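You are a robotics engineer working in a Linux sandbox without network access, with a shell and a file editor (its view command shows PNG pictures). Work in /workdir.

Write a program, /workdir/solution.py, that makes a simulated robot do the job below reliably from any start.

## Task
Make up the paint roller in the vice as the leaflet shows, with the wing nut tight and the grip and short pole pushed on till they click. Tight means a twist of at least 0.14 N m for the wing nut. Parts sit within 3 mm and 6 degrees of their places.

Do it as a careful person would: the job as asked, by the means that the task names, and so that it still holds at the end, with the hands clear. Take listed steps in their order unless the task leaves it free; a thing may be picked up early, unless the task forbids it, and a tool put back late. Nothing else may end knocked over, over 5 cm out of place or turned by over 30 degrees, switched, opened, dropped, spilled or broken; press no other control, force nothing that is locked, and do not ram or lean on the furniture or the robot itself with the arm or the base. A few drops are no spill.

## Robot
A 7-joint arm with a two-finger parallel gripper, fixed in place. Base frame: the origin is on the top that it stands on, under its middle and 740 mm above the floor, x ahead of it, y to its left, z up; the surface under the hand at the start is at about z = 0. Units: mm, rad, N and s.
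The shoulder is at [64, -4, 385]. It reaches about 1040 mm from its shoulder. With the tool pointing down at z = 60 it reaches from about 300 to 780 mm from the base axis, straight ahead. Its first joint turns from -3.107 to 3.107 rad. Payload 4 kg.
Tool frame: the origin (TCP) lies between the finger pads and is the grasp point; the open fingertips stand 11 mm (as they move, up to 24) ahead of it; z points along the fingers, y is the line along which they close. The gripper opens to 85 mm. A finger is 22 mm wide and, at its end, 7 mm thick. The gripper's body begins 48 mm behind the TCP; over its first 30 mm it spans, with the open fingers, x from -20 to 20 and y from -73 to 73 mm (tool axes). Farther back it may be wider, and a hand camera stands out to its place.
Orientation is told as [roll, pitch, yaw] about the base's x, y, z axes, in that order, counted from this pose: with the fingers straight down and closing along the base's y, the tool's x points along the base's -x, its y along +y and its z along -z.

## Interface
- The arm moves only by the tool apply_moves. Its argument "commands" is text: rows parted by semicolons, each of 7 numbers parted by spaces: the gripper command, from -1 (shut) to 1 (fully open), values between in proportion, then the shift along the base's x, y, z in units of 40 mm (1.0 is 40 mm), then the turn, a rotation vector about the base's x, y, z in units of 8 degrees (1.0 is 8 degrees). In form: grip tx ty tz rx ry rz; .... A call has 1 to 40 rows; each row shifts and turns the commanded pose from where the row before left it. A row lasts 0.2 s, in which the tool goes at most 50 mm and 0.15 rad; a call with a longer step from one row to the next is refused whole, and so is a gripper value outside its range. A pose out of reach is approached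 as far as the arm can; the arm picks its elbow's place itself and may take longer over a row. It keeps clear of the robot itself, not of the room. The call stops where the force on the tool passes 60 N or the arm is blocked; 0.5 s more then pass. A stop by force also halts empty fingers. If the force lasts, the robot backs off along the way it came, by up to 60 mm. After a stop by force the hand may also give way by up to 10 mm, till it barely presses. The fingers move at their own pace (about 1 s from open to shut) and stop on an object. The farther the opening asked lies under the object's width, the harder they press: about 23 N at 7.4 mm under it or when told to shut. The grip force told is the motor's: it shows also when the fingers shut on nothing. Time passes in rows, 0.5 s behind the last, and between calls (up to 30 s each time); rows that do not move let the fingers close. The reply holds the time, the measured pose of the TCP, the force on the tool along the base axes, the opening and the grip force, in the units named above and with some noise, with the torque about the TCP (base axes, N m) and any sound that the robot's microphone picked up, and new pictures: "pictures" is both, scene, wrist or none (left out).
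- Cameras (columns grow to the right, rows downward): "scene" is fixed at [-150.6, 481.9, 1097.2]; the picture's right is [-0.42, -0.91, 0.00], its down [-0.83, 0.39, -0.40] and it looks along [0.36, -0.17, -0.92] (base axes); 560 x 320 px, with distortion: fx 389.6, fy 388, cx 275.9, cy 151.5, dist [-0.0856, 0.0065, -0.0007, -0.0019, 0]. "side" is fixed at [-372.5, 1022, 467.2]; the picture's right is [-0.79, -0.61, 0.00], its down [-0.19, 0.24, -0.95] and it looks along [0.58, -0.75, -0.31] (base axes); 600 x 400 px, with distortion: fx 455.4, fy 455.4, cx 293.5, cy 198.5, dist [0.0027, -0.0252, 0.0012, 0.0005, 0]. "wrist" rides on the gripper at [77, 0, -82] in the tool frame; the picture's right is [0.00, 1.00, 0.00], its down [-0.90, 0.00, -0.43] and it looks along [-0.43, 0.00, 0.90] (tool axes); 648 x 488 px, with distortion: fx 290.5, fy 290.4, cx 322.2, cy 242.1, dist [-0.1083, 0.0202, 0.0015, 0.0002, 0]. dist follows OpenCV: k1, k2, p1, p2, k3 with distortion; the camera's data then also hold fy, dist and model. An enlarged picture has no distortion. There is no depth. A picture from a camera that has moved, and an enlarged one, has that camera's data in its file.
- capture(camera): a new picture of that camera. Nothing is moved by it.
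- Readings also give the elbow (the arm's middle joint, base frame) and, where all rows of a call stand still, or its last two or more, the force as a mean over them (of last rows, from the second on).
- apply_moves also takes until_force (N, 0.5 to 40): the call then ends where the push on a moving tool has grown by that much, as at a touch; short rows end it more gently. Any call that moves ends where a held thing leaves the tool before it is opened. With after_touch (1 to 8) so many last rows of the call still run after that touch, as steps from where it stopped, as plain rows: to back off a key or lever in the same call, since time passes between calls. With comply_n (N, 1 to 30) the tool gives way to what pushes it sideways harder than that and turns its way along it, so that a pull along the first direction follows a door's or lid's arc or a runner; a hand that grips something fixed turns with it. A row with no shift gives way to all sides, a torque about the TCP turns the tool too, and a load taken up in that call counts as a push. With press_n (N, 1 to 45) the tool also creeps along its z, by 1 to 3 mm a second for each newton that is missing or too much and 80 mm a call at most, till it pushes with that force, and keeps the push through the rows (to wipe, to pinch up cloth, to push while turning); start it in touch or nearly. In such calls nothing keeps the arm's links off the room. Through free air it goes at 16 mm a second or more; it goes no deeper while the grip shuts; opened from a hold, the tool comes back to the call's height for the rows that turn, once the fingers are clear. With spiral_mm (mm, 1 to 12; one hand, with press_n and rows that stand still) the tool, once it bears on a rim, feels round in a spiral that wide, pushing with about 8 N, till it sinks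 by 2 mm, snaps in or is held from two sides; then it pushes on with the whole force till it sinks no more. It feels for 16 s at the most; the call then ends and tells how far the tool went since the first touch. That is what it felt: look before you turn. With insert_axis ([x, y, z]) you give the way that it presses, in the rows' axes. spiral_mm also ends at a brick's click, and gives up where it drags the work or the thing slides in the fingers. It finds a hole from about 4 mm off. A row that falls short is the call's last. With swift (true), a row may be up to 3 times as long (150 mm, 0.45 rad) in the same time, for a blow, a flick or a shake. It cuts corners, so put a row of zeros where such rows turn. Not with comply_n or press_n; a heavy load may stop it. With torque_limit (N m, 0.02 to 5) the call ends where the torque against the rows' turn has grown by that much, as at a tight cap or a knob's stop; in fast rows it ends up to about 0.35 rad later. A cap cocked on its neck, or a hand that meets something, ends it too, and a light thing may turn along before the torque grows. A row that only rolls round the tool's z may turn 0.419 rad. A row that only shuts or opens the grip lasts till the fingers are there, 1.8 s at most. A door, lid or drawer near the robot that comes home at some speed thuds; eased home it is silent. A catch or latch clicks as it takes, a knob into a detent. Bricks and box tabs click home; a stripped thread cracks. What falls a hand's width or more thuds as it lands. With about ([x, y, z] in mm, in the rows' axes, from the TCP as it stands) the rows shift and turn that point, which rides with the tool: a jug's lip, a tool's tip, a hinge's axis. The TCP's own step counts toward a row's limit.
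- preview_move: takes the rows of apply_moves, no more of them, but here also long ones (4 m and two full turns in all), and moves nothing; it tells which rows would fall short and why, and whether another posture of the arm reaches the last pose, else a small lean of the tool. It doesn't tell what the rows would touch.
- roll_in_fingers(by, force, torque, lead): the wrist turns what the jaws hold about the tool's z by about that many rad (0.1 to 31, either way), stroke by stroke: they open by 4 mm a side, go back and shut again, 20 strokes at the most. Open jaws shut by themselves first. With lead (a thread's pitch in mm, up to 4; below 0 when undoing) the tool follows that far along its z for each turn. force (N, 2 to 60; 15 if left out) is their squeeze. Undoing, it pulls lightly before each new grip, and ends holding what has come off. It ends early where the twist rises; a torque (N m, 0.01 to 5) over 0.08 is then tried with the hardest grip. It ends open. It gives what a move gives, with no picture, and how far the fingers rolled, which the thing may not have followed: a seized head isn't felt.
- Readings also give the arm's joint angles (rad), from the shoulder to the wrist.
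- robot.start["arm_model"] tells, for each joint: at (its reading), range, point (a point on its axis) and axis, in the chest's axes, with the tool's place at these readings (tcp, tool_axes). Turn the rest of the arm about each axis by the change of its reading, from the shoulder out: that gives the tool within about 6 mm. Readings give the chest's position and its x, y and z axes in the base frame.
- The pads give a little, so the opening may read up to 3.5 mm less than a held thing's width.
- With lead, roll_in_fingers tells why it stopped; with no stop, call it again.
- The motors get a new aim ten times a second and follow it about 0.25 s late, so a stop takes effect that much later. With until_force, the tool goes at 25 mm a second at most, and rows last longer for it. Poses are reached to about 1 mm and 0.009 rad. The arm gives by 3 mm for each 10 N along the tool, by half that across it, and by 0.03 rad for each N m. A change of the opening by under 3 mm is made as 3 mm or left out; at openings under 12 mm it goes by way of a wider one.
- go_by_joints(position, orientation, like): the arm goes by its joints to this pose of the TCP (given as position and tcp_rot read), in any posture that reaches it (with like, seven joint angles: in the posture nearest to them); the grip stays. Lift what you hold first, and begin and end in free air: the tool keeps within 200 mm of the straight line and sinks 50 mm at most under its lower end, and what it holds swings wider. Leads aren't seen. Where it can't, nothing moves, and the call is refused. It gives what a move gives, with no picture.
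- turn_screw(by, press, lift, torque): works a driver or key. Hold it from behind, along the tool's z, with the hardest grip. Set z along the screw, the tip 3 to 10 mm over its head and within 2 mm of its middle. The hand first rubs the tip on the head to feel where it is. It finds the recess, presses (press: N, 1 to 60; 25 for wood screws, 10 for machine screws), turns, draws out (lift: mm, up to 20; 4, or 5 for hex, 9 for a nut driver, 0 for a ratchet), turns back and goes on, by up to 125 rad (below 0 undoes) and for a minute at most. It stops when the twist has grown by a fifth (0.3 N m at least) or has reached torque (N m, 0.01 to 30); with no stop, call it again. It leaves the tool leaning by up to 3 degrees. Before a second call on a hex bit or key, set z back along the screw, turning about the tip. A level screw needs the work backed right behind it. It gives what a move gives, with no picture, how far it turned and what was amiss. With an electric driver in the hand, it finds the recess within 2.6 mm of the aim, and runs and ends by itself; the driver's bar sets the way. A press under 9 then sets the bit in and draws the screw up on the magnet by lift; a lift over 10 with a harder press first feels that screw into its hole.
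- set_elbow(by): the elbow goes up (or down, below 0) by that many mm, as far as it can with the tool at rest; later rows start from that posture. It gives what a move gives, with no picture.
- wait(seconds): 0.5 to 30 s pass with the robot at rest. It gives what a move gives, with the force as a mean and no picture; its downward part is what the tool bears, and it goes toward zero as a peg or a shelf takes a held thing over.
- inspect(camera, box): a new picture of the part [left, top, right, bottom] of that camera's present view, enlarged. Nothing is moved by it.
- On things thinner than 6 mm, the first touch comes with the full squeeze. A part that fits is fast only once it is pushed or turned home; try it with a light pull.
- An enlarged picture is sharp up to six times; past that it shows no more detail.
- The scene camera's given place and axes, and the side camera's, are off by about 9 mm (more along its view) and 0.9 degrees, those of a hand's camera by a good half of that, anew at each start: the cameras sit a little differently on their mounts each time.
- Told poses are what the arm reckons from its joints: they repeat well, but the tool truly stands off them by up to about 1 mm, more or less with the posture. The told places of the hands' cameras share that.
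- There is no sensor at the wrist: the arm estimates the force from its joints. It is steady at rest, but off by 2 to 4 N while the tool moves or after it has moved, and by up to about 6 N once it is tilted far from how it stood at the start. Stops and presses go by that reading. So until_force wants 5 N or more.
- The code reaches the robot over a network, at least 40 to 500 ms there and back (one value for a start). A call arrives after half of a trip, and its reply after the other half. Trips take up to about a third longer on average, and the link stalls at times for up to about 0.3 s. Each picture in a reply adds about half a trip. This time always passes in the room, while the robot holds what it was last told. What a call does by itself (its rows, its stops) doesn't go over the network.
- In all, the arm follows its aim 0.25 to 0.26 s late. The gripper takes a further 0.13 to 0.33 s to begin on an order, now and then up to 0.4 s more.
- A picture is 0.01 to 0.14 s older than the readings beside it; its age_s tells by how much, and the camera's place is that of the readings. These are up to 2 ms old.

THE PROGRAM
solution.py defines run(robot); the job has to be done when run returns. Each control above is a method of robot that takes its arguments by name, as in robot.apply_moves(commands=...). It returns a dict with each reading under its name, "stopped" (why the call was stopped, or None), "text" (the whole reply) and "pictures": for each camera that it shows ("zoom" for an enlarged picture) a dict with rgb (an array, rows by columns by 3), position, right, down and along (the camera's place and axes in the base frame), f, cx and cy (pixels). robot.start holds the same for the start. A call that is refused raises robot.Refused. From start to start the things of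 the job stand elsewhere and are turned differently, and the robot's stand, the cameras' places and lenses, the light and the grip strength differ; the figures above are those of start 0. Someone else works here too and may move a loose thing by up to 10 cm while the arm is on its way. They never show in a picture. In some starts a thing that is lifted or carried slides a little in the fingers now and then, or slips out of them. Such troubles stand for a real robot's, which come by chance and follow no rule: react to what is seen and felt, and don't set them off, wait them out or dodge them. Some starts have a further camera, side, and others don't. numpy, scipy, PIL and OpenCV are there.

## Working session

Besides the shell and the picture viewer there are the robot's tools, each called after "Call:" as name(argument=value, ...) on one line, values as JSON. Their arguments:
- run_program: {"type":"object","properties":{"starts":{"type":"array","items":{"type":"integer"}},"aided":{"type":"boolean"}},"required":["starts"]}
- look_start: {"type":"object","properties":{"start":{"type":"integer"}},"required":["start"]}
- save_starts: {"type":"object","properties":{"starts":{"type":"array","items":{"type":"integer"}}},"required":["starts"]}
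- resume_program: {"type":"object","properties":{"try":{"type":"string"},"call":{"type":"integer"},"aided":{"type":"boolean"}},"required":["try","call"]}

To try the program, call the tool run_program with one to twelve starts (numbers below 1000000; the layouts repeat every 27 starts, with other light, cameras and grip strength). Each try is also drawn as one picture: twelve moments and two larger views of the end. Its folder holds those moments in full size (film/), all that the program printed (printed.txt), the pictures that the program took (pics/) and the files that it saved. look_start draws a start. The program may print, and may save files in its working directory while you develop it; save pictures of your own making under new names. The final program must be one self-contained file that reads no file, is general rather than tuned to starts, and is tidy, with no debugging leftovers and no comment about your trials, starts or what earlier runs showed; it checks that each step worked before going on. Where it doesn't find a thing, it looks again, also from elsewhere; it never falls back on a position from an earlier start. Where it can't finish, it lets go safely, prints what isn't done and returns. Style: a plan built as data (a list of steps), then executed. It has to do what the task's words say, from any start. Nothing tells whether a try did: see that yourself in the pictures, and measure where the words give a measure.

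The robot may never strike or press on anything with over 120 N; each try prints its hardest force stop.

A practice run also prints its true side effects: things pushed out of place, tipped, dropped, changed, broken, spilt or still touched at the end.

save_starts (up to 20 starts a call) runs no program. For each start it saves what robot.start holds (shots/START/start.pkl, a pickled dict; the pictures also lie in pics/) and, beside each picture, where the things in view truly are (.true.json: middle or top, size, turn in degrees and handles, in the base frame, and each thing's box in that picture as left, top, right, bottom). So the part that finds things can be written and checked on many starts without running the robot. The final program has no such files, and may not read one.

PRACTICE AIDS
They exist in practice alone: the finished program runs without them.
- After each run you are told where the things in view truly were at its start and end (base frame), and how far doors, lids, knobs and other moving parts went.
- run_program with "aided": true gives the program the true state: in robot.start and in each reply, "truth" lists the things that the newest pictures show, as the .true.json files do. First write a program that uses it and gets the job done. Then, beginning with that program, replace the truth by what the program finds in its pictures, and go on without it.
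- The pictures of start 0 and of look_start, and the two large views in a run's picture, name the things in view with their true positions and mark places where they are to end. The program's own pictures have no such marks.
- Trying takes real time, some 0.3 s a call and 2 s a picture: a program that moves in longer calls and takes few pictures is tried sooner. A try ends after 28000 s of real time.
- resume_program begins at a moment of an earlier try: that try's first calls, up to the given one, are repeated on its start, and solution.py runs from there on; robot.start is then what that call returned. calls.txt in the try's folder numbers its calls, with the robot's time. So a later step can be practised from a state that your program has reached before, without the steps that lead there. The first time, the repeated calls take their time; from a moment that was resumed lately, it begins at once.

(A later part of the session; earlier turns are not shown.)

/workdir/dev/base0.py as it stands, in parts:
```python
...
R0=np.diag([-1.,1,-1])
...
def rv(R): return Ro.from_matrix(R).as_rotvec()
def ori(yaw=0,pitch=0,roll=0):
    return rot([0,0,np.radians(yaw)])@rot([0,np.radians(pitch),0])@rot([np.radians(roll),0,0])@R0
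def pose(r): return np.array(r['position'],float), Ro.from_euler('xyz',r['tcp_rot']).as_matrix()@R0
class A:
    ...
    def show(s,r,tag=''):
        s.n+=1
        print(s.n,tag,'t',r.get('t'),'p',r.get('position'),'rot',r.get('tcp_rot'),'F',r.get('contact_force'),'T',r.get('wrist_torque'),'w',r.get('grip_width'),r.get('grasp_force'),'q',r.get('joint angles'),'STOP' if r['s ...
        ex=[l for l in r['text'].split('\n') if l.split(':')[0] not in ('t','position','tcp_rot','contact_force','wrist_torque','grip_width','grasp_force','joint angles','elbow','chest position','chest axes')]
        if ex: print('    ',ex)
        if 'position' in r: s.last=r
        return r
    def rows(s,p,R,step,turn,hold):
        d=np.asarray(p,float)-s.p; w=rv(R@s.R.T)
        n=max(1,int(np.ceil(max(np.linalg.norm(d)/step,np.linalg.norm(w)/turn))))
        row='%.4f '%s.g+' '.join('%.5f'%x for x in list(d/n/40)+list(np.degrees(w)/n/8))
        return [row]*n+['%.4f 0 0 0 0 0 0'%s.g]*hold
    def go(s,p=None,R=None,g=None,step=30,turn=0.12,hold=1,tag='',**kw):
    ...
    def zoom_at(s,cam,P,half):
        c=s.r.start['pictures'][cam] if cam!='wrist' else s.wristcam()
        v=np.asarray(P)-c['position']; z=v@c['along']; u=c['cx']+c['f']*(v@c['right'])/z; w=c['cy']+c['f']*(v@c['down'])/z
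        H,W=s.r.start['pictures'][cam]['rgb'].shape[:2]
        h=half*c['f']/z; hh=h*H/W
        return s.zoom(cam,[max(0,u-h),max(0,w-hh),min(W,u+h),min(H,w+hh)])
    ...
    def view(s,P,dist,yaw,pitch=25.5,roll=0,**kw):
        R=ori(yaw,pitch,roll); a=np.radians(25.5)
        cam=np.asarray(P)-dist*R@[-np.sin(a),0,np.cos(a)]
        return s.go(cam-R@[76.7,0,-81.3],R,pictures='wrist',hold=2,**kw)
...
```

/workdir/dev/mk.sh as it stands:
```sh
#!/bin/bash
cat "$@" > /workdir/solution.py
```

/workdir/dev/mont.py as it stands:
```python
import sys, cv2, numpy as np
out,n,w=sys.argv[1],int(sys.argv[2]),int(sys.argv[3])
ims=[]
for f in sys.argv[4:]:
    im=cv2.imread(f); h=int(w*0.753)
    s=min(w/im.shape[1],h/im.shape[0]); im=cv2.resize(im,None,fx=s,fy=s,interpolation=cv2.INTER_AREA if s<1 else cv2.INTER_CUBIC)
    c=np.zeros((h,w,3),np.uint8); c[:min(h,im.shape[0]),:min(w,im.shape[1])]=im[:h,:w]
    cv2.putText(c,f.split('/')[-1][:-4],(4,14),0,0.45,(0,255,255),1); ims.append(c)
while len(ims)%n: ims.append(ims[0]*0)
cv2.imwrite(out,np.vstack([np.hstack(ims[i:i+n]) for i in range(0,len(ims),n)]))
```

View /workdir/pics/m.png

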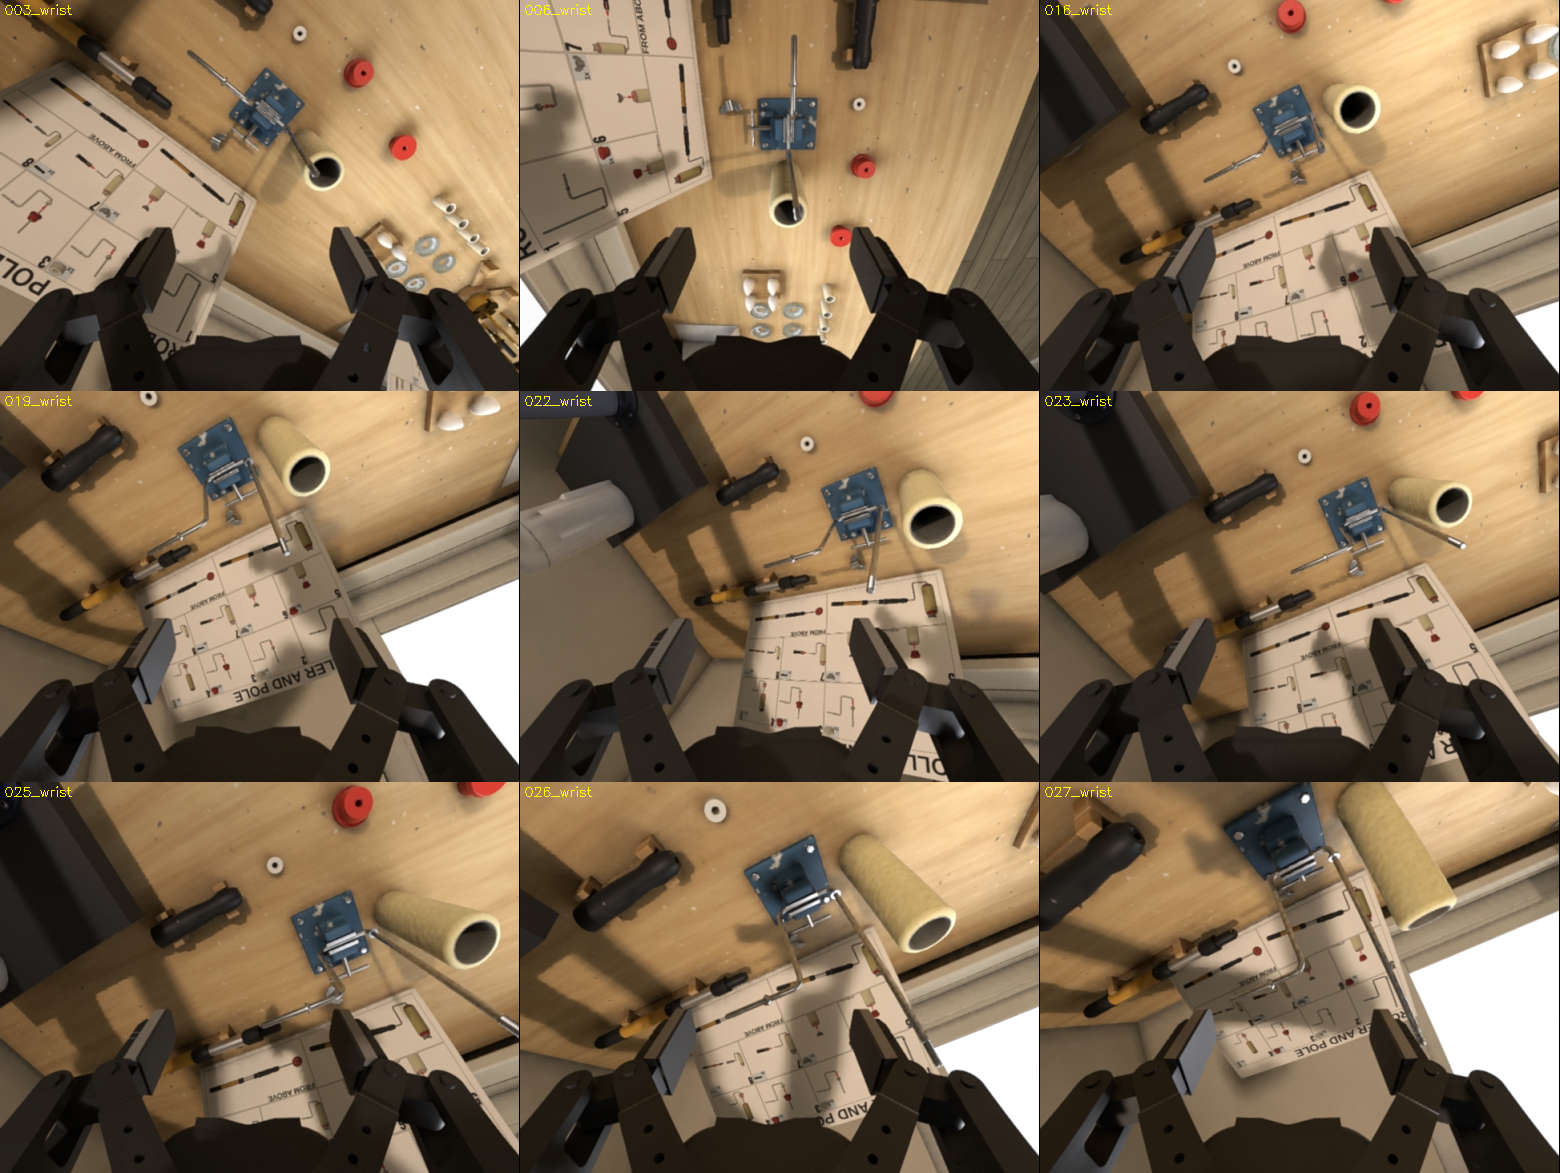

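```bash
cd /workdir/dev; cat > vis0.py <<'EOF'
import numpy as np, cv2, json, glob, time
from scipy.spatial.transform import Rotation as Ro
from scipy.optimize import least_squares
np.set_printoptions(precision=2,suppress=True,linewidth=200)
def rot(v): return Ro.from_rotvec(np.asarray(v,float)).as_matrix()
def load(f):
    d=json.load(open(f[:-4]+'.json')); d['rgb']=cv2.imread(f)[:,:,::-1].copy(); return d
class View:
    def __init__(s,pic,fix=None):
        s.rgb=pic['rgb']; s.p0=np.array(pic['position'],float)
        u,_,vt=np.linalg.svd(np.array([pic['right'],pic['down'],pic['along']],float).T); s.R0=u@vt
        s.K=np.array([[pic['f'],0,pic['cx']],[0,pic.get('fy',pic['f']),pic['cy']],[0,0,1.]])
        s.dist=np.array(pic.get('dist',[0]*5),float); s.set(np.zeros(6) if fix is None else fix)
    def set(s,fix):
        s.p=s.p0+s.R0@fix[:3]; s.R=s.R0@rot(fix[3:])
    def project(s,P):
        c=(np.asarray(P,float)-s.p)@s.R; z=np.maximum(c[...,2],1e-3); x,y=c[...,0]/z,c[...,1]/z
        k1,k2,p1,p2,k3=s.dist; r2=np.minimum(x*x+y*y,4); g=1+r2*(k1+r2*(k2+r2*k3))
        return np.stack([s.K[0,0]*(x*g+2*p1*x*y+p2*(r2+2*x*x))+s.K[0,2],s.K[1,1]*(y*g+p1*(r2+2*y*y)+2*p2*x*y)+s.K[1,2]],-1)
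    def local(s,uv):
        uv=np.asarray(uv,float); n=cv2.undistortPointsIter(uv.reshape(-1,1,2),s.K,s.dist,None,None,(3,30,1e-6)).reshape(uv.shape)
        return np.concatenate([n,np.ones(uv.shape[:-1]+(1,))],-1)
    def ray(s,uv):
        d=s.local(uv)@s.R.T; return d/np.linalg.norm(d,axis=-1,keepdims=True)
    def on_level(s,uv,z=0):
        d=s.ray(uv); return s.p+d*((z-s.p[2])/d[...,2:])
def hand_mask(shape):
    m=np.ones(shape[:2],np.uint8)
    cv2.fillPoly(m,[np.array([[0,400],[60,330],[150,310],[180,260],[245,260],[245,390],[400,390],[400,260],[465,260],[500,310],[590,330],[648,400],[648,488],[0,488]])],0)
    return m
def ortho(v,lo,n,res):
    g=np.stack(list(np.meshgrid(lo[0]+np.arange(n[0])*res,lo[1]+np.arange(n[1])*res))+[np.zeros((n[1],n[0]))],-1)
    uv=v.project(g).astype(np.float32)
    L=np.log(cv2.cvtColor(v.rgb,cv2.COLOR_RGB2GRAY).astype(np.float32)+8)
    im=cv2.remap(L,uv[...,0],uv[...,1],cv2.INTER_CUBIC)
    hsv=cv2.cvtColor(cv2.medianBlur(v.rgb,7),cv2.COLOR_RGB2HSV)
    wood=((hsv[...,0]>8)&(hsv[...,0]<26)&(hsv[...,1]>70)&(hsv[...,2]>35)).astype(np.uint8)&hand_mask(v.rgb.shape)
    ok=cv2.remap(wood,uv[...,0],uv[...,1],cv2.INTER_NEAREST)
    d=g-v.p; ok&=((d@v.R[:,2])>0.6*np.linalg.norm(d,axis=-1))&(v.p[2]>0.6*np.linalg.norm(d,axis=-1))
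    return cv2.GaussianBlur(im,(0,0),1.0)-cv2.GaussianBlur(im,(0,0),3.5),cv2.erode(ok,np.ones((21,21),np.uint8))
def match(views,centre,reach,res=1.0):
    lo=np.array(centre[:2])-400; n=(int(800/res),)*2; O=[ortho(v,lo,n,res) for v in views]; h=9; out=[]
    for i,(a,ma) in enumerate(O):
        pts=cv2.goodFeaturesToTrack(a,80,0.03,12,mask=ma,blockSize=7)
        if pts is None: continue
        for x,y in pts[:,0].astype(int):
            if min(x,y)<h+reach or max(x,y)>=n[0]-h-reach: continue
            for j,(b,mb) in enumerate(O):
                if j==i or not mb[y,x]: continue
                c=cv2.matchTemplate(b[y-h-reach:y+h+reach+1,x-h-reach:x+h+reach+1],a[y-h:y+h+1,x-h:x+h+1],cv2.TM_CCOEFF_NORMED)
                _,top,_,(px,py)=cv2.minMaxLoc(c)
                if top<0.75 or min(px,py)==0 or max(px,py)==2*reach: continue
                w=c[py-1:py+2,px-1:px+2].astype(float)
                H=np.array([[w[1,0]+w[1,2]-2*top,(w[0,0]+w[2,2]-w[0,2]-w[2,0])/4],[(w[0,0]+w[2,2]-w[0,2]-w[2,0])/4,w[0,1]+w[2,1]-2*top]])
                if np.linalg.eigvalsh(H)[1]>-0.03: continue
                o=-np.linalg.solve(H,[(w[1,2]-w[1,0])/2,(w[2,1]-w[0,1])/2])
                P=np.r_[lo+res*np.array([x,y]),0]; Q=P+np.r_[res*(np.array([px,py])-reach+o),0]
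                out.append((i,j,(P-views[i].p)@views[i].R,(Q-views[j].p)@views[j].R))
    return out
def calibrate(views,centre,fix=None,verbose=True):
    fix=np.zeros(6) if fix is None else fix
    P0=np.array([v.p0 for v in views]); R0=np.array([v.R0 for v in views]); N=len(views)
    for reach,scale in ((22,2.0),(4,0.4)):
        for v in views: v.set(fix)
        m=match(views,centre,reach)
        I=np.array([x[0] for x in m]);J=np.array([x[1] for x in m]);A=np.array([x[2] for x in m]);B=np.array([x[3] for x in m])
        def res(x):
            e=x[6:].reshape(N,6) if len(x)>6 else np.zeros((N,6))
            p=P0+R0@x[:3]+e[:,:3]*0.3; R=Ro.from_rotvec(e[:,3:]*0.0008).as_matrix()@R0@rot(x[3:6]/500)
            def hit(K,D):
                d=np.einsum('nij,nj->ni',R[K],D); return (p[K]-d*(p[K,2:]/d[:,2:]))[:,:2]
            return np.r_[(hit(I,A)-hit(J,B)).ravel(),x[:6]*0.02,x[6:]*0.5]
        x0=np.r_[fix[:3],fix[3:]*500]
        if reach<10: x0=np.r_[x0,np.zeros(6*N)]
        r=least_squares(res,x0,loss='soft_l1' if reach>10 else 'cauchy',f_scale=scale)
        fix=np.r_[r.x[:3],r.x[3:6]/500]; e=np.abs(r.fun[:2*len(m)])
        if verbose: print(len(m),'med',np.median(e),'fix',fix[:3],np.degrees(fix[3:]))
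    for v in views: v.set(fix)
    if verbose>1: print(r.x[6:].reshape(N,6)*[.3,.3,.3,.046,.046,.046])
    return fix
def tri(vs,uvs):
    A=np.zeros((3,3));b=np.zeros(3)
    for v,uv in zip(vs,uvs):
        d=v.ray(np.array(uv,float)); M=np.eye(3)-np.outer(d,d); A+=M;b+=M@v.p
    P=np.linalg.solve(A,b); return P,[np.linalg.norm(v.project(P)-uv).round(1) for v,uv in zip(vs,uvs)]
EOF
cat > t1.py <<'EOF'
from vis0 import *
fs=sorted(glob.glob('../runs/003_start0/pics/*wrist.png'))
V=[View(load(f)) for f in fs]
t=time.time(); fix=calibrate(V,[270,420],verbose=2); print(time.time()-t)
calibrate(V[::2],[270,420]);calibrate(V[1::2],[270,420]);calibrate(V[:8],[270,420]);calibrate(V[8:],[270,420])
for v in V: v.set(fix)
np.save('fix0.npy',fix)
a,m=ortho(V[7],np.array([-130,20]),(800,800),1.0)
cv2.imwrite('../pics/m.png',np.clip(128+a*1000,0,255)*(0.5+0.5*m))
for f,v in zip(fs,V):
    uv=v.project([139,374,10]); x,y=uv.round().astype(int)
    if 15<x<630 and 15<y<470:
        c=v.rgb[y-12:y+13,x-12:x+13].astype(float); w=np.clip(c[...,2]/c[...,0]-0.75,0,0.1)
        g=np.mgrid[-12:13,-12:13]; print(f[-13:],v.on_level(np.array([x+(w*g[1]).sum()/w.sum(),y+(w*g[0]).sum()/w.sum()]),9))
EOF
python3 t1.py
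```

```text
3262 med 0.397118372286954 fix [ 2.77  3.29 -7.51] [-0.55  0.24  0.17]
3621 med 0.12989426998881015 fix [ 3.44  3.39 -6.18] [-0.47  0.32  0.05]
[[-0.2  -0.02 -0.7   0.09  0.   -0.01]
 [-0.08  0.06 -0.06  0.07  0.02 -0.  ]
 [-0.42 -0.14  0.3   0.11 -0.09 -0.01]
 [-0.05  0.33 -0.27  0.16 -0.04  0.02]
 [ 0.04  0.03 -0.31  0.14  0.01  0.03]
 [-0.38 -0.44  0.01  0.05 -0.09 -0.01]
 [ 0.25  0.04 -0.46  0.16  0.05  0.04]
 [ 0.06 -0.1   0.18 -0.01  0.12 -0.  ]
 [ 0.36 -0.23 -0.04 -0.04  0.1   0.06]
 [-0.02 -0.06  0.66  0.06  0.17 -0.08]
 [ 0.12 -0.81 -0.03  0.03  0.12 -0.02]
 [-0.01  0.1   0.16 -0.02  0.06  0.02]
 [ 0.06 -0.03 -0.13  0.02  0.09 -0.01]
 [ 0.15  0.32  0.05 -0.    0.03  0.02]
 [-0.79  0.09 -0.04  0.04  0.   -0.01]
 [-1.75  0.81  0.06 -0.   -0.01 -0.02]]
7.858501434326172
864 med 0.3558716585519335 fix [ 2.67  3.19 -7.32] [-0.55  0.27  0.16]
1021 med 0.1325554018980597 fix [ 3.51  3.49 -7.21] [-0.54  0.19  0.26]
625 med 0.43605450932756895 fix [ 2.75  3.68 -7.62] [-0.51  0.21  0.18]
638 med 0.13991118723164675 fix [ 3.51  3.76 -6.65] [-0.47  0.22  0.1 ]
1090 med 0.4358052233234275 fix [ 2.46  3.07 -6.85] [-0.55  0.27  0.24]
1206 med 0.0012774009960594412 fix [  -2.74 -121.97  395.71] [-0.23  0.08  0.03]
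526 med 0.2992435873102579 fix [ 3.03  3.39 -7.67] [-0.5   0.17  0.12]
579 med 0.09809915416413162 fix [ 3.37  3.74 -7.11] [-0.56  0.17  0.16]
001_wrist.png [139.97 374.57   9.  ]
003_wrist.png [139.61 374.19   9.  ]
006_wrist.png [139.7  373.35   9.  ]
008_wrist.png [140.47 373.81   9.  ]
011_wrist.png [139.61 375.05   9.  ]
014_wrist.png [140.59 373.74   9.  ]
016_wrist.png [140.78 375.49   9.  ]
018_wrist.png [140.79 376.     9.  ]
020_wrist.png [140.55 375.28   9.  ]
022_wrist.png [140.08 375.69   9.  ]
023_wrist.png [140.39 374.85   9.  ]
025_wrist.png [139.74 374.52   9.  ]
026_wrist.png [139.9  374.54   9.  ][ WARN:0@16.861] global loadsave.cpp:1063 imwrite_ Unsupported depth image for selected encoder is fallbacked to CV_8U.
```

```bash
cd /workdir/dev; cat > t2.py <<'EOF'
from vis0 import *
fix=np.array([3.3,3.5,-7.1,*np.radians([-0.53,0.2,0.15])]); np.save('fix0.npy',fix)
V={n:View(load('../runs/003_start0/pics/%03d_wrist.png'%n),fix) for n in (3,6,16,19,22,23,25,26,27)}
def T(d): print(*tri([V[k] for k in d],list(d.values())))
T({19:(356.4,199.4),22:(436,246.7),23:(528,193),6:(345,268)})
T({3:(235.5,64.8),6:(341.4,46),16:(204,225.5),22:(305,218),23:(313,225.5),26:(218,310)})
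T({25:(463.5,188),26:(391,141),27:(365,93.5)})
T({3:(276.6,98.4),6:(341,102),26:(308,269),27:(290,254)})
EOF
python3 t2.py
```

```text
[260.76 450.4  245.22] [np.float64(0.6), np.float64(1.1), np.float64(4.1), np.float64(2.8)]
[256.2  293.52 151.89] [np.float64(7.8), np.float64(8.5), np.float64(5.1), np.float64(5.8), np.float64(4.4), np.float64(36.1)]
[258.55 448.62  55.11] [np.float64(0.3), np.float64(0.9), np.float64(0.9)]
[259.67 342.67 148.5 ] [np.float64(2.7), np.float64(1.7), np.float64(3.5), np.float64(3.8)]
```

```bash
cd /workdir/dev; python3 - <<'EOF'
import re
s=open('base0.py').read()
s=s.replace("""        d=np.asarray(p,float)-s.p; w=rv(R@s.R.T)
""","""        p0,Q=pose(s.last); d=np.asarray(p,float)-p0; w=rv(R@Q.T)
""")
s=s.replace("""        ex=[l for l""","""        ex=[l for l""").replace("not in ('t',","not in ('joints allow a turn about the tool\\'s z of','t',")
open('base0.py','w').write(s)
EOF
cat > e2.py <<'EOF'
def run(robot):
    a=A(robot)
    def chk(r):
        w=r['pictures']['wrist']; p,R=pose(r); C=np.array([w['right'],w['down'],w['along']]).T
        print('   mount',R.T@(w['position']-p),1000*rv(R.T@C@np.array([[0,-.9026,-.4305],[1,0,0],[0,-.4305,.9026]]).T))
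    for i in range(3): chk(a.go(pictures='wrist',hold=2))
    a.go([230,400,400])
    chk(a.view([259.5,449.5,245],190,0,-10)); a.zoom_at('wrist',[259.5,449.5,235],30)
    chk(a.view([259.5,449.5,245],190,40,-20)); a.zoom_at('wrist',[259.5,449.5,235],30)
    chk(a.view([259.5,449.5,245],190,80,-20)); a.zoom_at('wrist',[259.5,449.5,235],30)
    a.go([200,330,380],ori(0))
    chk(a.view([259,320,150],200,0,-15)); a.zoom_at('wrist',[259.5,330,150],70); a.zoom_at('wrist',[259.5,420,50],70)
    chk(a.view([259,320,150],200,0,25)); a.zoom_at('wrist',[259.5,330,150],70); a.zoom_at('wrist',[259.5,420,50],70)
    a.go([250,300,330],ori(0))
    a.go([300,300,330],ori(0))
    chk(a.view([358,379,7],200,45,10)); a.zoom_at('wrist',[358,379,7],35)
    a.go([330,230,300],ori(0))
    chk(a.view([356,200,30],220,0,20)); a.zoom_at('wrist',[356,240,30],80)
    chk(a.view([356,100,30],320,0,20)); a.zoom_at('wrist',[356,105,30],200)
    a.go([260,260,250],ori(0))
    chk(a.view([151,258,30],220,0,25)); a.zoom_at('wrist',[151,258,30],80)
    a.go([200,330,220],ori(0))
    chk(a.view([139,374,10],180,0,15)); a.zoom_at('wrist',[139,374,5],25)
    chk(a.view([117,487,14],180,0,-10)); a.zoom_at('wrist',[117,487,14],40)
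    chk(a.view([146,638,14],180,0,-10)); a.zoom_at('wrist',[146,638,14],40)
    a.zoom_at('side',[146,638,14],50); a.zoom_at('side',[117,487,14],60); a.zoom_at('side',[259,400,140],200)
EOF
./mk.sh base0.py e2.py
```

```text
(no output)
```

Call:
run_program(starts=[0], aided=true)

```text
start 0: the program ran to its end; ended at 63 s after 39 calls; force stops 0; side effects: none; picture: runs/004_start0/film.png
truly, at the start (base frame, mm): spacer bush middle [139.0, 374.0, 5.0], turned 126.0 degrees; roller hub middle [117.0, 487.0, 14.0], turned 20.0 degrees; fleece sleeve middle [263.0, 502.0, 75.0], turned 23.0 degrees; roller hub middle [146.0, 638.0, 14.0], turned 127.0 degrees; wing nut middle [358.0, 379.0, 7.0], turned -168.0 degrees; roller grip middle [151.0, 258.0, 30.0], turned -177.0 degrees; short click pole middle [356.0, 105.0, 30.0], turned -180.0 degrees; leaflet middle [503.0, 301.0, 133.0], turned -89.0 degrees
truly, at the end (base frame, mm): spacer bush middle [139.0, 374.0, 5.0], turned 126.0 degrees; roller hub middle [117.0, 487.0, 14.0], turned 20.0 degrees; fleece sleeve middle [263.0, 502.0, 75.0], turned 23.0 degrees; roller hub middle [146.0, 638.0, 14.0], turned 127.0 degrees; wing nut middle [358.0, 379.0, 7.0], turned -168.0 degrees; roller grip middle [151.0, 258.0, 30.0], turned -177.0 degrees; short click pole middle [356.0, 105.0, 30.0], turned -180.0 degrees; candle tube middle [155.0, 810.0, 21.0], turned 90.0 degrees; candle bulb middle [292.0, 767.0, 32.0], turned 90.0 degrees; candle tube middle [155.0, 870.0, 21.0], turned 90.0 degrees; candle bulb middle [292.0, 823.0, 32.0], turned 90.0 degrees; candle bulb middle [348.0, 767.0, 32.0], turned 90.0 degrees; candle bulb middle [348.0, 823.0, 32.0], turned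 90.0 degrees; glass dish middle [240.0, 895.0, 7.0], turned 90.0 degrees; candle tube middle [155.0, 930.0, 21.0], turned 90.0 degrees; glass dish middle [330.0, 895.0, 7.0], turned 90.0 degrees
84] F [-0.6, -1.6, -1.0] T [0.23, -0.16, -0.21] w 85.0 0.1 q [0.464, 1.091, -0.813, 1.47, 0.756, 1.11, 2.47]  
     ['mean force: [-0.58, -1.7, -1.04]']
   mount [ 76.27   0.22 -81.28] [0.06 0.73 0.62]
22  go [330. 230. 300.] t 37.8 p [329.4, 230.3, 300.1] rot [-0.004, -0.005, 0.0] F [-0.9, 1.2, -1.6] T [-0.09, -0.14, -0.08] w 85.0 0.0 q [-0.005, 0.384, -0.941, 1.936, 0.375, 1.004, 2.035]  
23  go [379.18 200.   146.36] t 40.3 p [379.9, 199.5, 146.5] rot [0.002, 0.349, -0.003] F [-1.6, 0.9, -2.5] T [-0.01, -0.16, -0.13] w 85.0 0.1 q [-0.03, 0.915, -0.761, 1.751, 0.457, 1.016, 2.234]  
     ['mean force: [-0.97, 0.55, -2.48]']
   mount [ 76.46   0.63 -81.14] [0.79 1.3  0.97]
25  go [369.6 100.  245.9] t 43.3 p [368.9, 100.3, 246.2] rot [0.002, 0.347, 0.005] F [-1.0, -0.8, -3.1] T [0.19, -0.1, -0.25] w 85.0 0.1 q [-0.34, 0.681, -0.89, 1.819, 0.37, 1.21, 2.445]  
     ['mean force: [-1.2, -0.63, -2.82]']
   mount [ 76.17   0.78 -81.24] [0.43 0.89 1.39]
27  go [260. 260. 250.] t 46.5 p [259.9, 260.6, 249.4] rot [-0.004, 0.003, -0.002] F [-0.6, -1.1, -2.9] T [0.22, -0.13, -0.21] w 85.0 0.0 q [0.239, 0.421, -0.881, 2.093, 0.442, 0.826, 1.754]  
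28  go [184.24 258.   143.89] t 48.8 p [184.4, 257.9, 144.2] rot [0.002, 0.434, 0.004] F [-1.0, -0.3, -0.3] T [0.07, -0.27, -0.23] w 85.0 0.1 q [0.22, 0.857, -0.838, 2.121, 0.398, 0.695, 1.861]  
     ['mean force: [-1.01, -0.21, -0.81]']
   mount [ 76.74   0.6  -81.15] [-0.33  0.64  1.72]
30  go [200. 330. 220.] t 51.4 p [200.5, 329.8, 220.2] rot [0.004, 0.005, -0.002] F [-0.8, -1.7, -0.9] T [0.34, -0.11, -0.14] w 85.0 0.1 q [0.616, 0.508, -0.742, 2.051, 0.487, 0.761, 1.484]  
31  go [159.24 374.    88.6 ] t 53.7 p [158.7, 373.7, 87.9] rot [-0.003, 0.258, -0.003] F [-2.6, -1.0, -0.3] T [0.26, -0.51, -0.2] w 85.0 0.0 q [0.684, 0.934, -0.665, 1.957, 0.557, 0.559, 1.485]  
     ['mean force: [-2.49, -0.83, -0.54]']
   mount [ 76.69   0.9  -81.33] [0.47 0.76 2.27]
33  go [102.13 487.    93.79] t 56.7 p [101.9, 487.0, 93.8] rot [0.002, -0.176, 0.001] F [-0.8, -2.1, 0.6] T [0.34, -0.09, 0.0] w 85.0 0.0 q [1.405, 0.88, -0.298, 1.71, 0.665, 0.691, 1.0]  
     ['mean force: [-0.98, -2.03, 0.45]']
   mount [ 76.72   0.35 -81.49] [0.31 0.94 0.61]
35  go [131.13 638.    93.79] t 60.0 p [131.5, 638.1, 94.1] rot [-0.002, -0.175, 0.002] F [-0.2, -0.5, 0.1] T [0.1, -0.06, -0.22] w 85.0 0.0 q [1.388, 1.147, -0.372, 1.035, 0.592, 1.066, 1.283]  
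     ['mean force: [-0.22, -0.54, 0.64]']
   mount [ 77.01   0.72 -81.35] [-0.28  1.28  1.29]
```

```bash
cd /workdir; grep mount runs/004_start0/printed.txt | head -9; python3 dev/mont.py pics/m.png 4 486 runs/004_start0/pics/*zoom.png
```

```text
   mount [ 76.8   0.6 -81.2] [1.04 0.09 0.08]
   mount [ 76.8   0.6 -81.2] [1.04 0.09 0.08]
   mount [ 76.8   0.6 -81.2] [1.04 0.09 0.08]
   mount [ 76.91   0.64 -81.17] [0.81 0.11 1.52]
   mount [ 76.68   0.1  -80.79] [0.62 0.16 0.61]
   mount [ 76.55  -0.03 -80.74] [ 1.   -0.91  0.93]
   mount [ 76.75   0.5  -81.35] [1.07 1.2  0.1 ]
   mount [ 76.36   0.27 -81.25] [ 0.4   1.04 -0.2 ]
   mount [ 76.27   0.22 -81.28] [0.06 0.73 0.62]
```

View /workdir/pics/m.png

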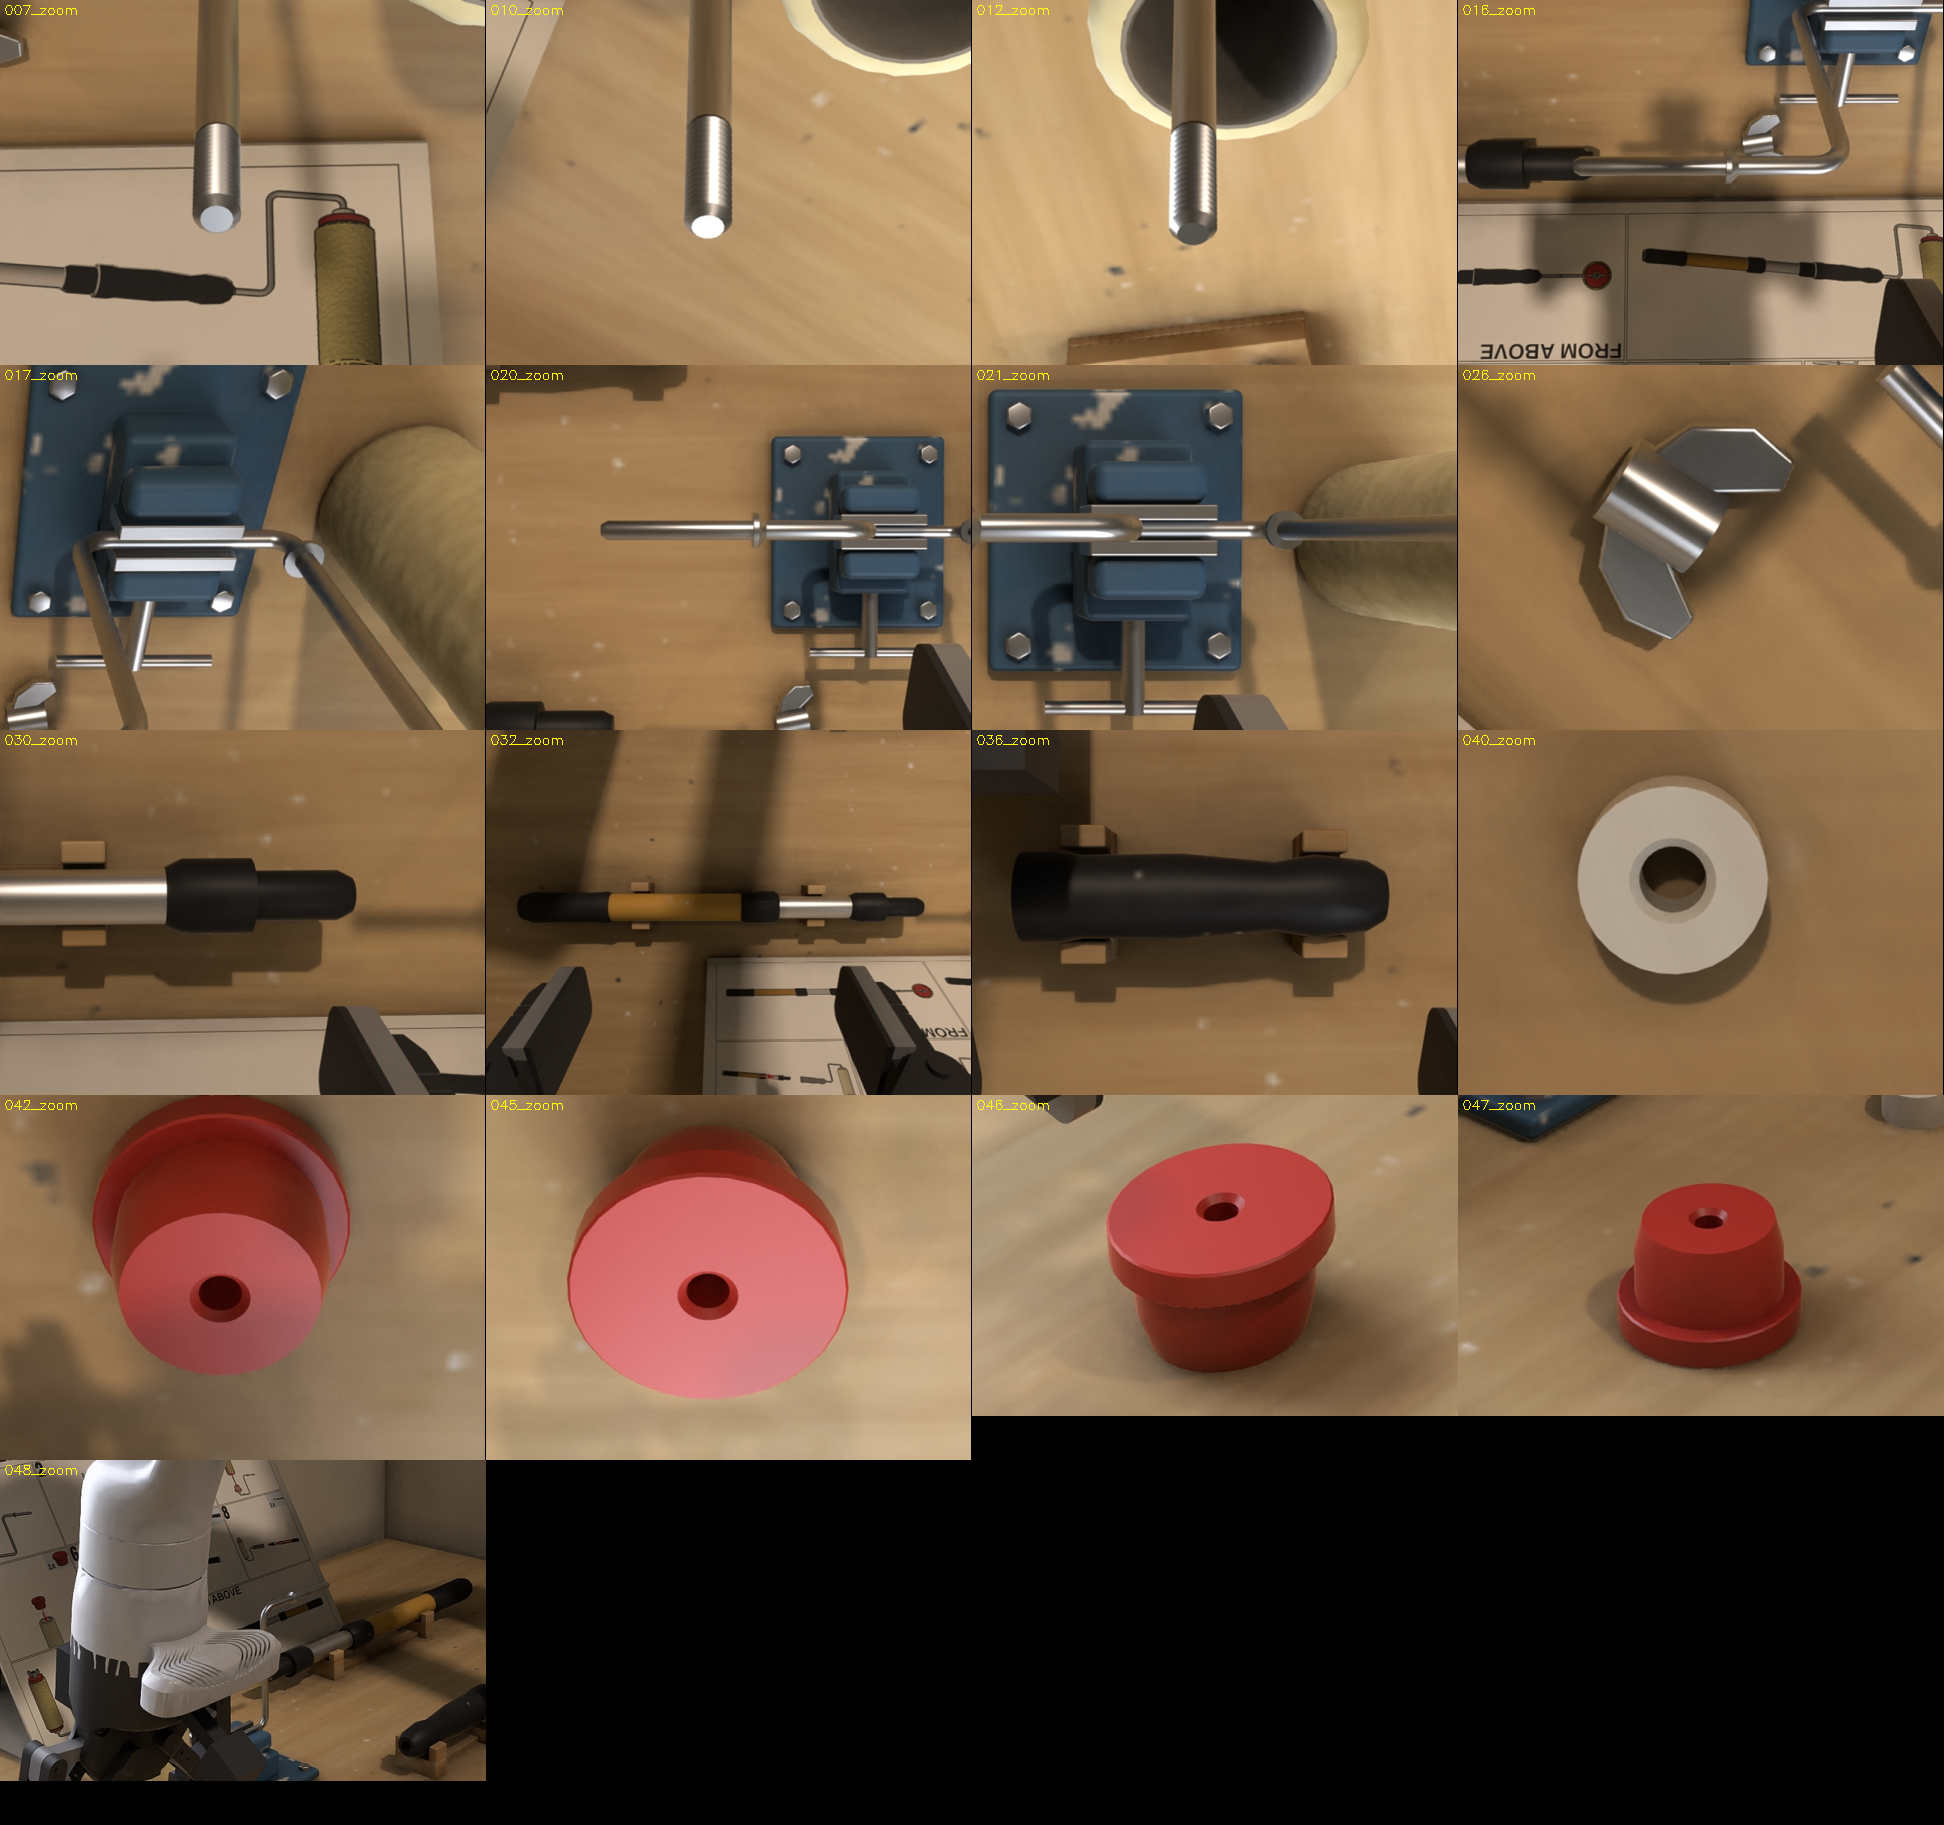

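```bash
cd /workdir/dev; cat > t3.py <<'EOF'
from vis0 import *
fix=np.load('fix0.npy')
W=[View(load(f)) for f in sorted(glob.glob('../runs/004_start0/pics/*wrist.png'))[3:]]
fix=calibrate(W,[270,400],fix,verbose=1)
V={n:View(load('../runs/004_start0/pics/%03d_zoom.png'%n),fix) for n in (7,10,12,16,17,20,21,26,30,32,36,40,42,45)}
print(load('../runs/004_start0/pics/007_zoom.png').keys())
def T(n,d): print(n,*tri([V[k] for k in d],[np.array(x)/.75 for x in d.values()]))
def L(n,k,z,pts): 
    P=V[k].on_level(np.array(pts)/.75,z); print(n,P[:,:2].round(1).tolist(),np.linalg.norm(np.diff(P,axis=0),axis=1))
T('tip',{7:(216.5,219),10:(222,227),12:(221,233)})
T('thread',{7:(216,135),10:(224,125),12:(222,131)})
T('stip',{16:(117,167),20:(115,165)})
T('scol',{16:(274,166),20:(272,165)})
T('acol',{17:(304,195),21:(312,165)})
T('bolt',{17:(222,237),21:(247,281),20:(442,245)})
T('tbar',{17:(57,296),20:(324,288),16:(322,99)})
T('jaw',{17:(244,162),21:(245,140),20:(440,150)})
L('plate',21,7,[(17,25),(270,25),(270,304),(17,304)])
L('axle w',7,243,[(193,215),(241,215)])
L('shank w',20,150,[(200,156),(200,175)])
L('spacer',40,10,[(120,150),(171,150),(182,150),(248,150),(258,150),(310,150)])
L('hubtop',42,28,[(118,200),(190,200),(198,198),(242,198),(250,200),(322,200)])
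L('hubfl',45,28,[(82,192),(192,198),(200,196),(244,196),(252,198),(362,192)])
L('grip',36,30,[(39,166),(39,130),(60,121),(60,211),(200,124),(200,206),(300,133),(300,199),(350,127),(350,205),(400,135),(417,150),(417,180)])
L('gripcr',36,30,[(89,95),(133,95),(133,118),(133,213),(133,233),(330,100),(375,100)])
L('pole',30,30,[(167,134),(180,128),(257,128),(257,203),(257,140),(257,189),(345,141),(356,155),(356,175),(100,140),(100,193)])
L('pole2',32,30,[(31,177),(123,177),(255,177),(293,177),(366,177),(403,177),(438,177)])
L('pole2w',32,30,[(200,164),(200,191),(270,162),(270,193),(80,163),(80,192)])
L('polecr',32,30,[(146,153),(166,153),(316,155),(338,155)])
L('nut',26,7,[(136,150),(183,78),(270,135),(222,207),(212,273),(235,253),(205,203),(262,126),(325,126),(335,100),(297,65),(230,63),(200,80),(145,165),(141,197),(176,255)])
EOF
python3 t3.py
```

```text
1099 med 0.2540418574750447 fix [ 2.75  4.1  -7.54] [-0.44  0.2   0.2 ]
1092 med 0.0875040851407789 fix [ 3.53  3.67 -7.67] [-0.49  0.17  0.17]
dict_keys(['position', 'right', 'down', 'along', 'f', 'cx', 'cy', 'age_s', 'rgb'])
tip [259.54 450.76 249.39] [np.float64(5.7), np.float64(1.1), np.float64(5.0)]
thread [259.38 450.68 230.69] [np.float64(4.0), np.float64(0.5), np.float64(3.6)]
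stip [260.05 295.94 148.21] [np.float64(0.3), np.float64(0.3)]
scol [260.05 344.59 147.94] [np.float64(1.0), np.float64(1.0)]
acol [260.2  450.61  53.88] [np.float64(1.7), np.float64(1.8)]
bolt [300.24 445.61  11.02] [np.float64(1.1), np.float64(0.8), np.float64(1.1)]
tbar [320.33 383.12  21.21] [np.float64(1.6), np.float64(0.6), np.float64(0.7)]
jaw [252.4  431.96  46.69] [np.float64(0.7), np.float64(1.1), np.float64(1.3)]
plate [[210.9, 365.8], [210.9, 454.7], [309.0, 455.3], [308.9, 366.0]] [88.81 98.11 89.25]
axle w [[264.0, 447.9], [264.0, 454.0]] [6.08]
shank w [[257.3, 322.1], [263.1, 322.1]] [5.81]
spacer [[139.3, 364.9], [139.4, 370.3], [139.4, 371.4], [139.4, 378.4], [139.4, 379.4], [139.5, 384.9]] [5.36 1.16 6.93 1.05 5.46]
hubtop [[116.1, 470.7], [116.1, 482.4], [115.7, 483.7], [115.8, 490.8], [116.2, 492.1], [116.2, 503.8]] [11.68  1.37  7.14  1.36 11.7 ]
hubfl [[144.1, 616.2], [145.3, 634.0], [144.9, 635.3], [144.9, 642.4], [145.3, 643.7], [144.2, 661.5]] [17.8   1.37  7.14  1.36 17.84]
grip [[150.3, 191.1], [137.8, 191.2], [134.6, 198.5], [166.0, 198.2], [135.8, 247.2], [164.4, 247.1], [139.0, 282.1], [162.0, 282.1], [136.9, 299.5], [164.1, 299.6], [139.7, 317.0], [145.0, 323.0], [155.4, 323.0]] [12.53  7.96 31.37 57.55 28.6  43.22 23.04 30.58 27.24 30.01  7.94 10.48]
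gripcr [[125.6, 208.6], [125.7, 223.9], [133.6, 223.9], [166.8, 223.7], [173.8, 223.7], [127.5, 292.5], [127.5, 308.2]] [15.3   7.99 33.13  7.   82.97 15.7 ]
pole [[344.5, 220.9], [342.4, 225.5], [342.6, 252.7], [369.3, 253.1], [346.8, 252.7], [364.3, 253.0], [347.4, 283.9], [352.4, 288.0], [359.5, 288.2], [346.4, 197.2], [365.3, 197.0]] [ 5.03 27.18 26.7  22.47 17.43 35.2   6.42  7.13 91.88 18.85]
pole2 [[355.7, -79.8], [355.7, 3.0], [355.7, 122.2], [355.7, 156.6], [355.7, 222.7], [355.7, 256.2], [355.7, 288.0]] [ 82.83 119.16  34.37  66.11  33.55  31.77]
pole2w [[343.9, 72.6], [368.4, 72.4], [342.1, 135.6], [370.3, 135.9], [343.1, -35.1], [369.3, -36.3]] [ 24.48  68.5   28.13 173.19  26.28]
polecr [[334.1, 24.3], [334.1, 42.2], [335.8, 176.9], [335.8, 196.7]] [ 17.92 134.68  19.8 ]
nut [[366.4, 370.5], [353.4, 367.9], [350.5, 383.3], [363.6, 386.1], [372.4, 392.5], [367.5, 392.8], [365.0, 383.8], [350.3, 381.5], [343.6, 388.2], [339.8, 386.4], [340.0, 378.6], [346.8, 371.3], [351.8, 369.9], [367.1, 373.1], [371.2, 376.2], [374.2, 386.5]] [13.24 15.71 13.49 10.82  4.85  9.28 14.89  9.5   4.25  7.85  9.98  5.17 15.62  5.11 10.72]
```

```bash
cd /workdir/dev; cat >> base0.py <<'EOF'
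def op(w): return w/42.5-1
def tr(r,*names):
    for t in r.get('truth',[]):
        if any(n in t['name'] for n in names): print('    truth',t['name'],t['centre'],t['yaw'],t['tilt'],t['foot_top_z'])
EOF
cat > e3.py <<'EOF'
def run(robot):
    a=A(robot); AX=np.array([260,450.5,0.])
    a.go([139,374,300],g=op(45)); a.go([139,374,60]); a.go([139,374,26],step=10)
    a.go(g=-1,hold=0); r=a.go([139,374,320],pictures='wrist'); tr(r,'spacer')
    a.go(AX+[0,0,300]); r=a.go(AX+[0,0,280],step=5,pictures='both'); tr(r,'spacer'); a.zoom_at('wrist',AX+[0,0,255],30); a.zoom_at('side',AX+[0,0,255],70)
    r=a.go(AX+[0,0,250],step=3,until_force=6,pictures='wrist'); tr(r,'spacer')
    r=a.go(g=op(45),hold=0); r=a.go(AX+[0,0,330],pictures='both'); tr(r,'spacer'); a.zoom_at('side',AX+[0,0,150],200)
    a.go([117,487,330],g=op(70)); a.go([117,487,70]); a.go([117,487,32],step=10)
    a.go(g=-1,hold=0); r=a.go([117,487,330],pictures='wrist'); tr(r,'hub')
    a.go(AX+[0,0,330]); r=a.go(AX+[0,0,288],step=5,pictures='both'); tr(r,'hub'); a.zoom_at('wrist',AX+[0,0,265],40); a.zoom_at('side',AX+[0,0,255],70)
    r=a.go(AX+[0,0,235],step=3,until_force=6,pictures='wrist'); tr(r,'hub')
    r=a.go(g=op(70),hold=0); r=a.go(AX+[0,0,330],pictures='both'); tr(r,'hub','spacer'); a.zoom_at('side',AX+[0,0,150],200)
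EOF
./mk.sh base0.py e3.py
```

```text
(no output)
```

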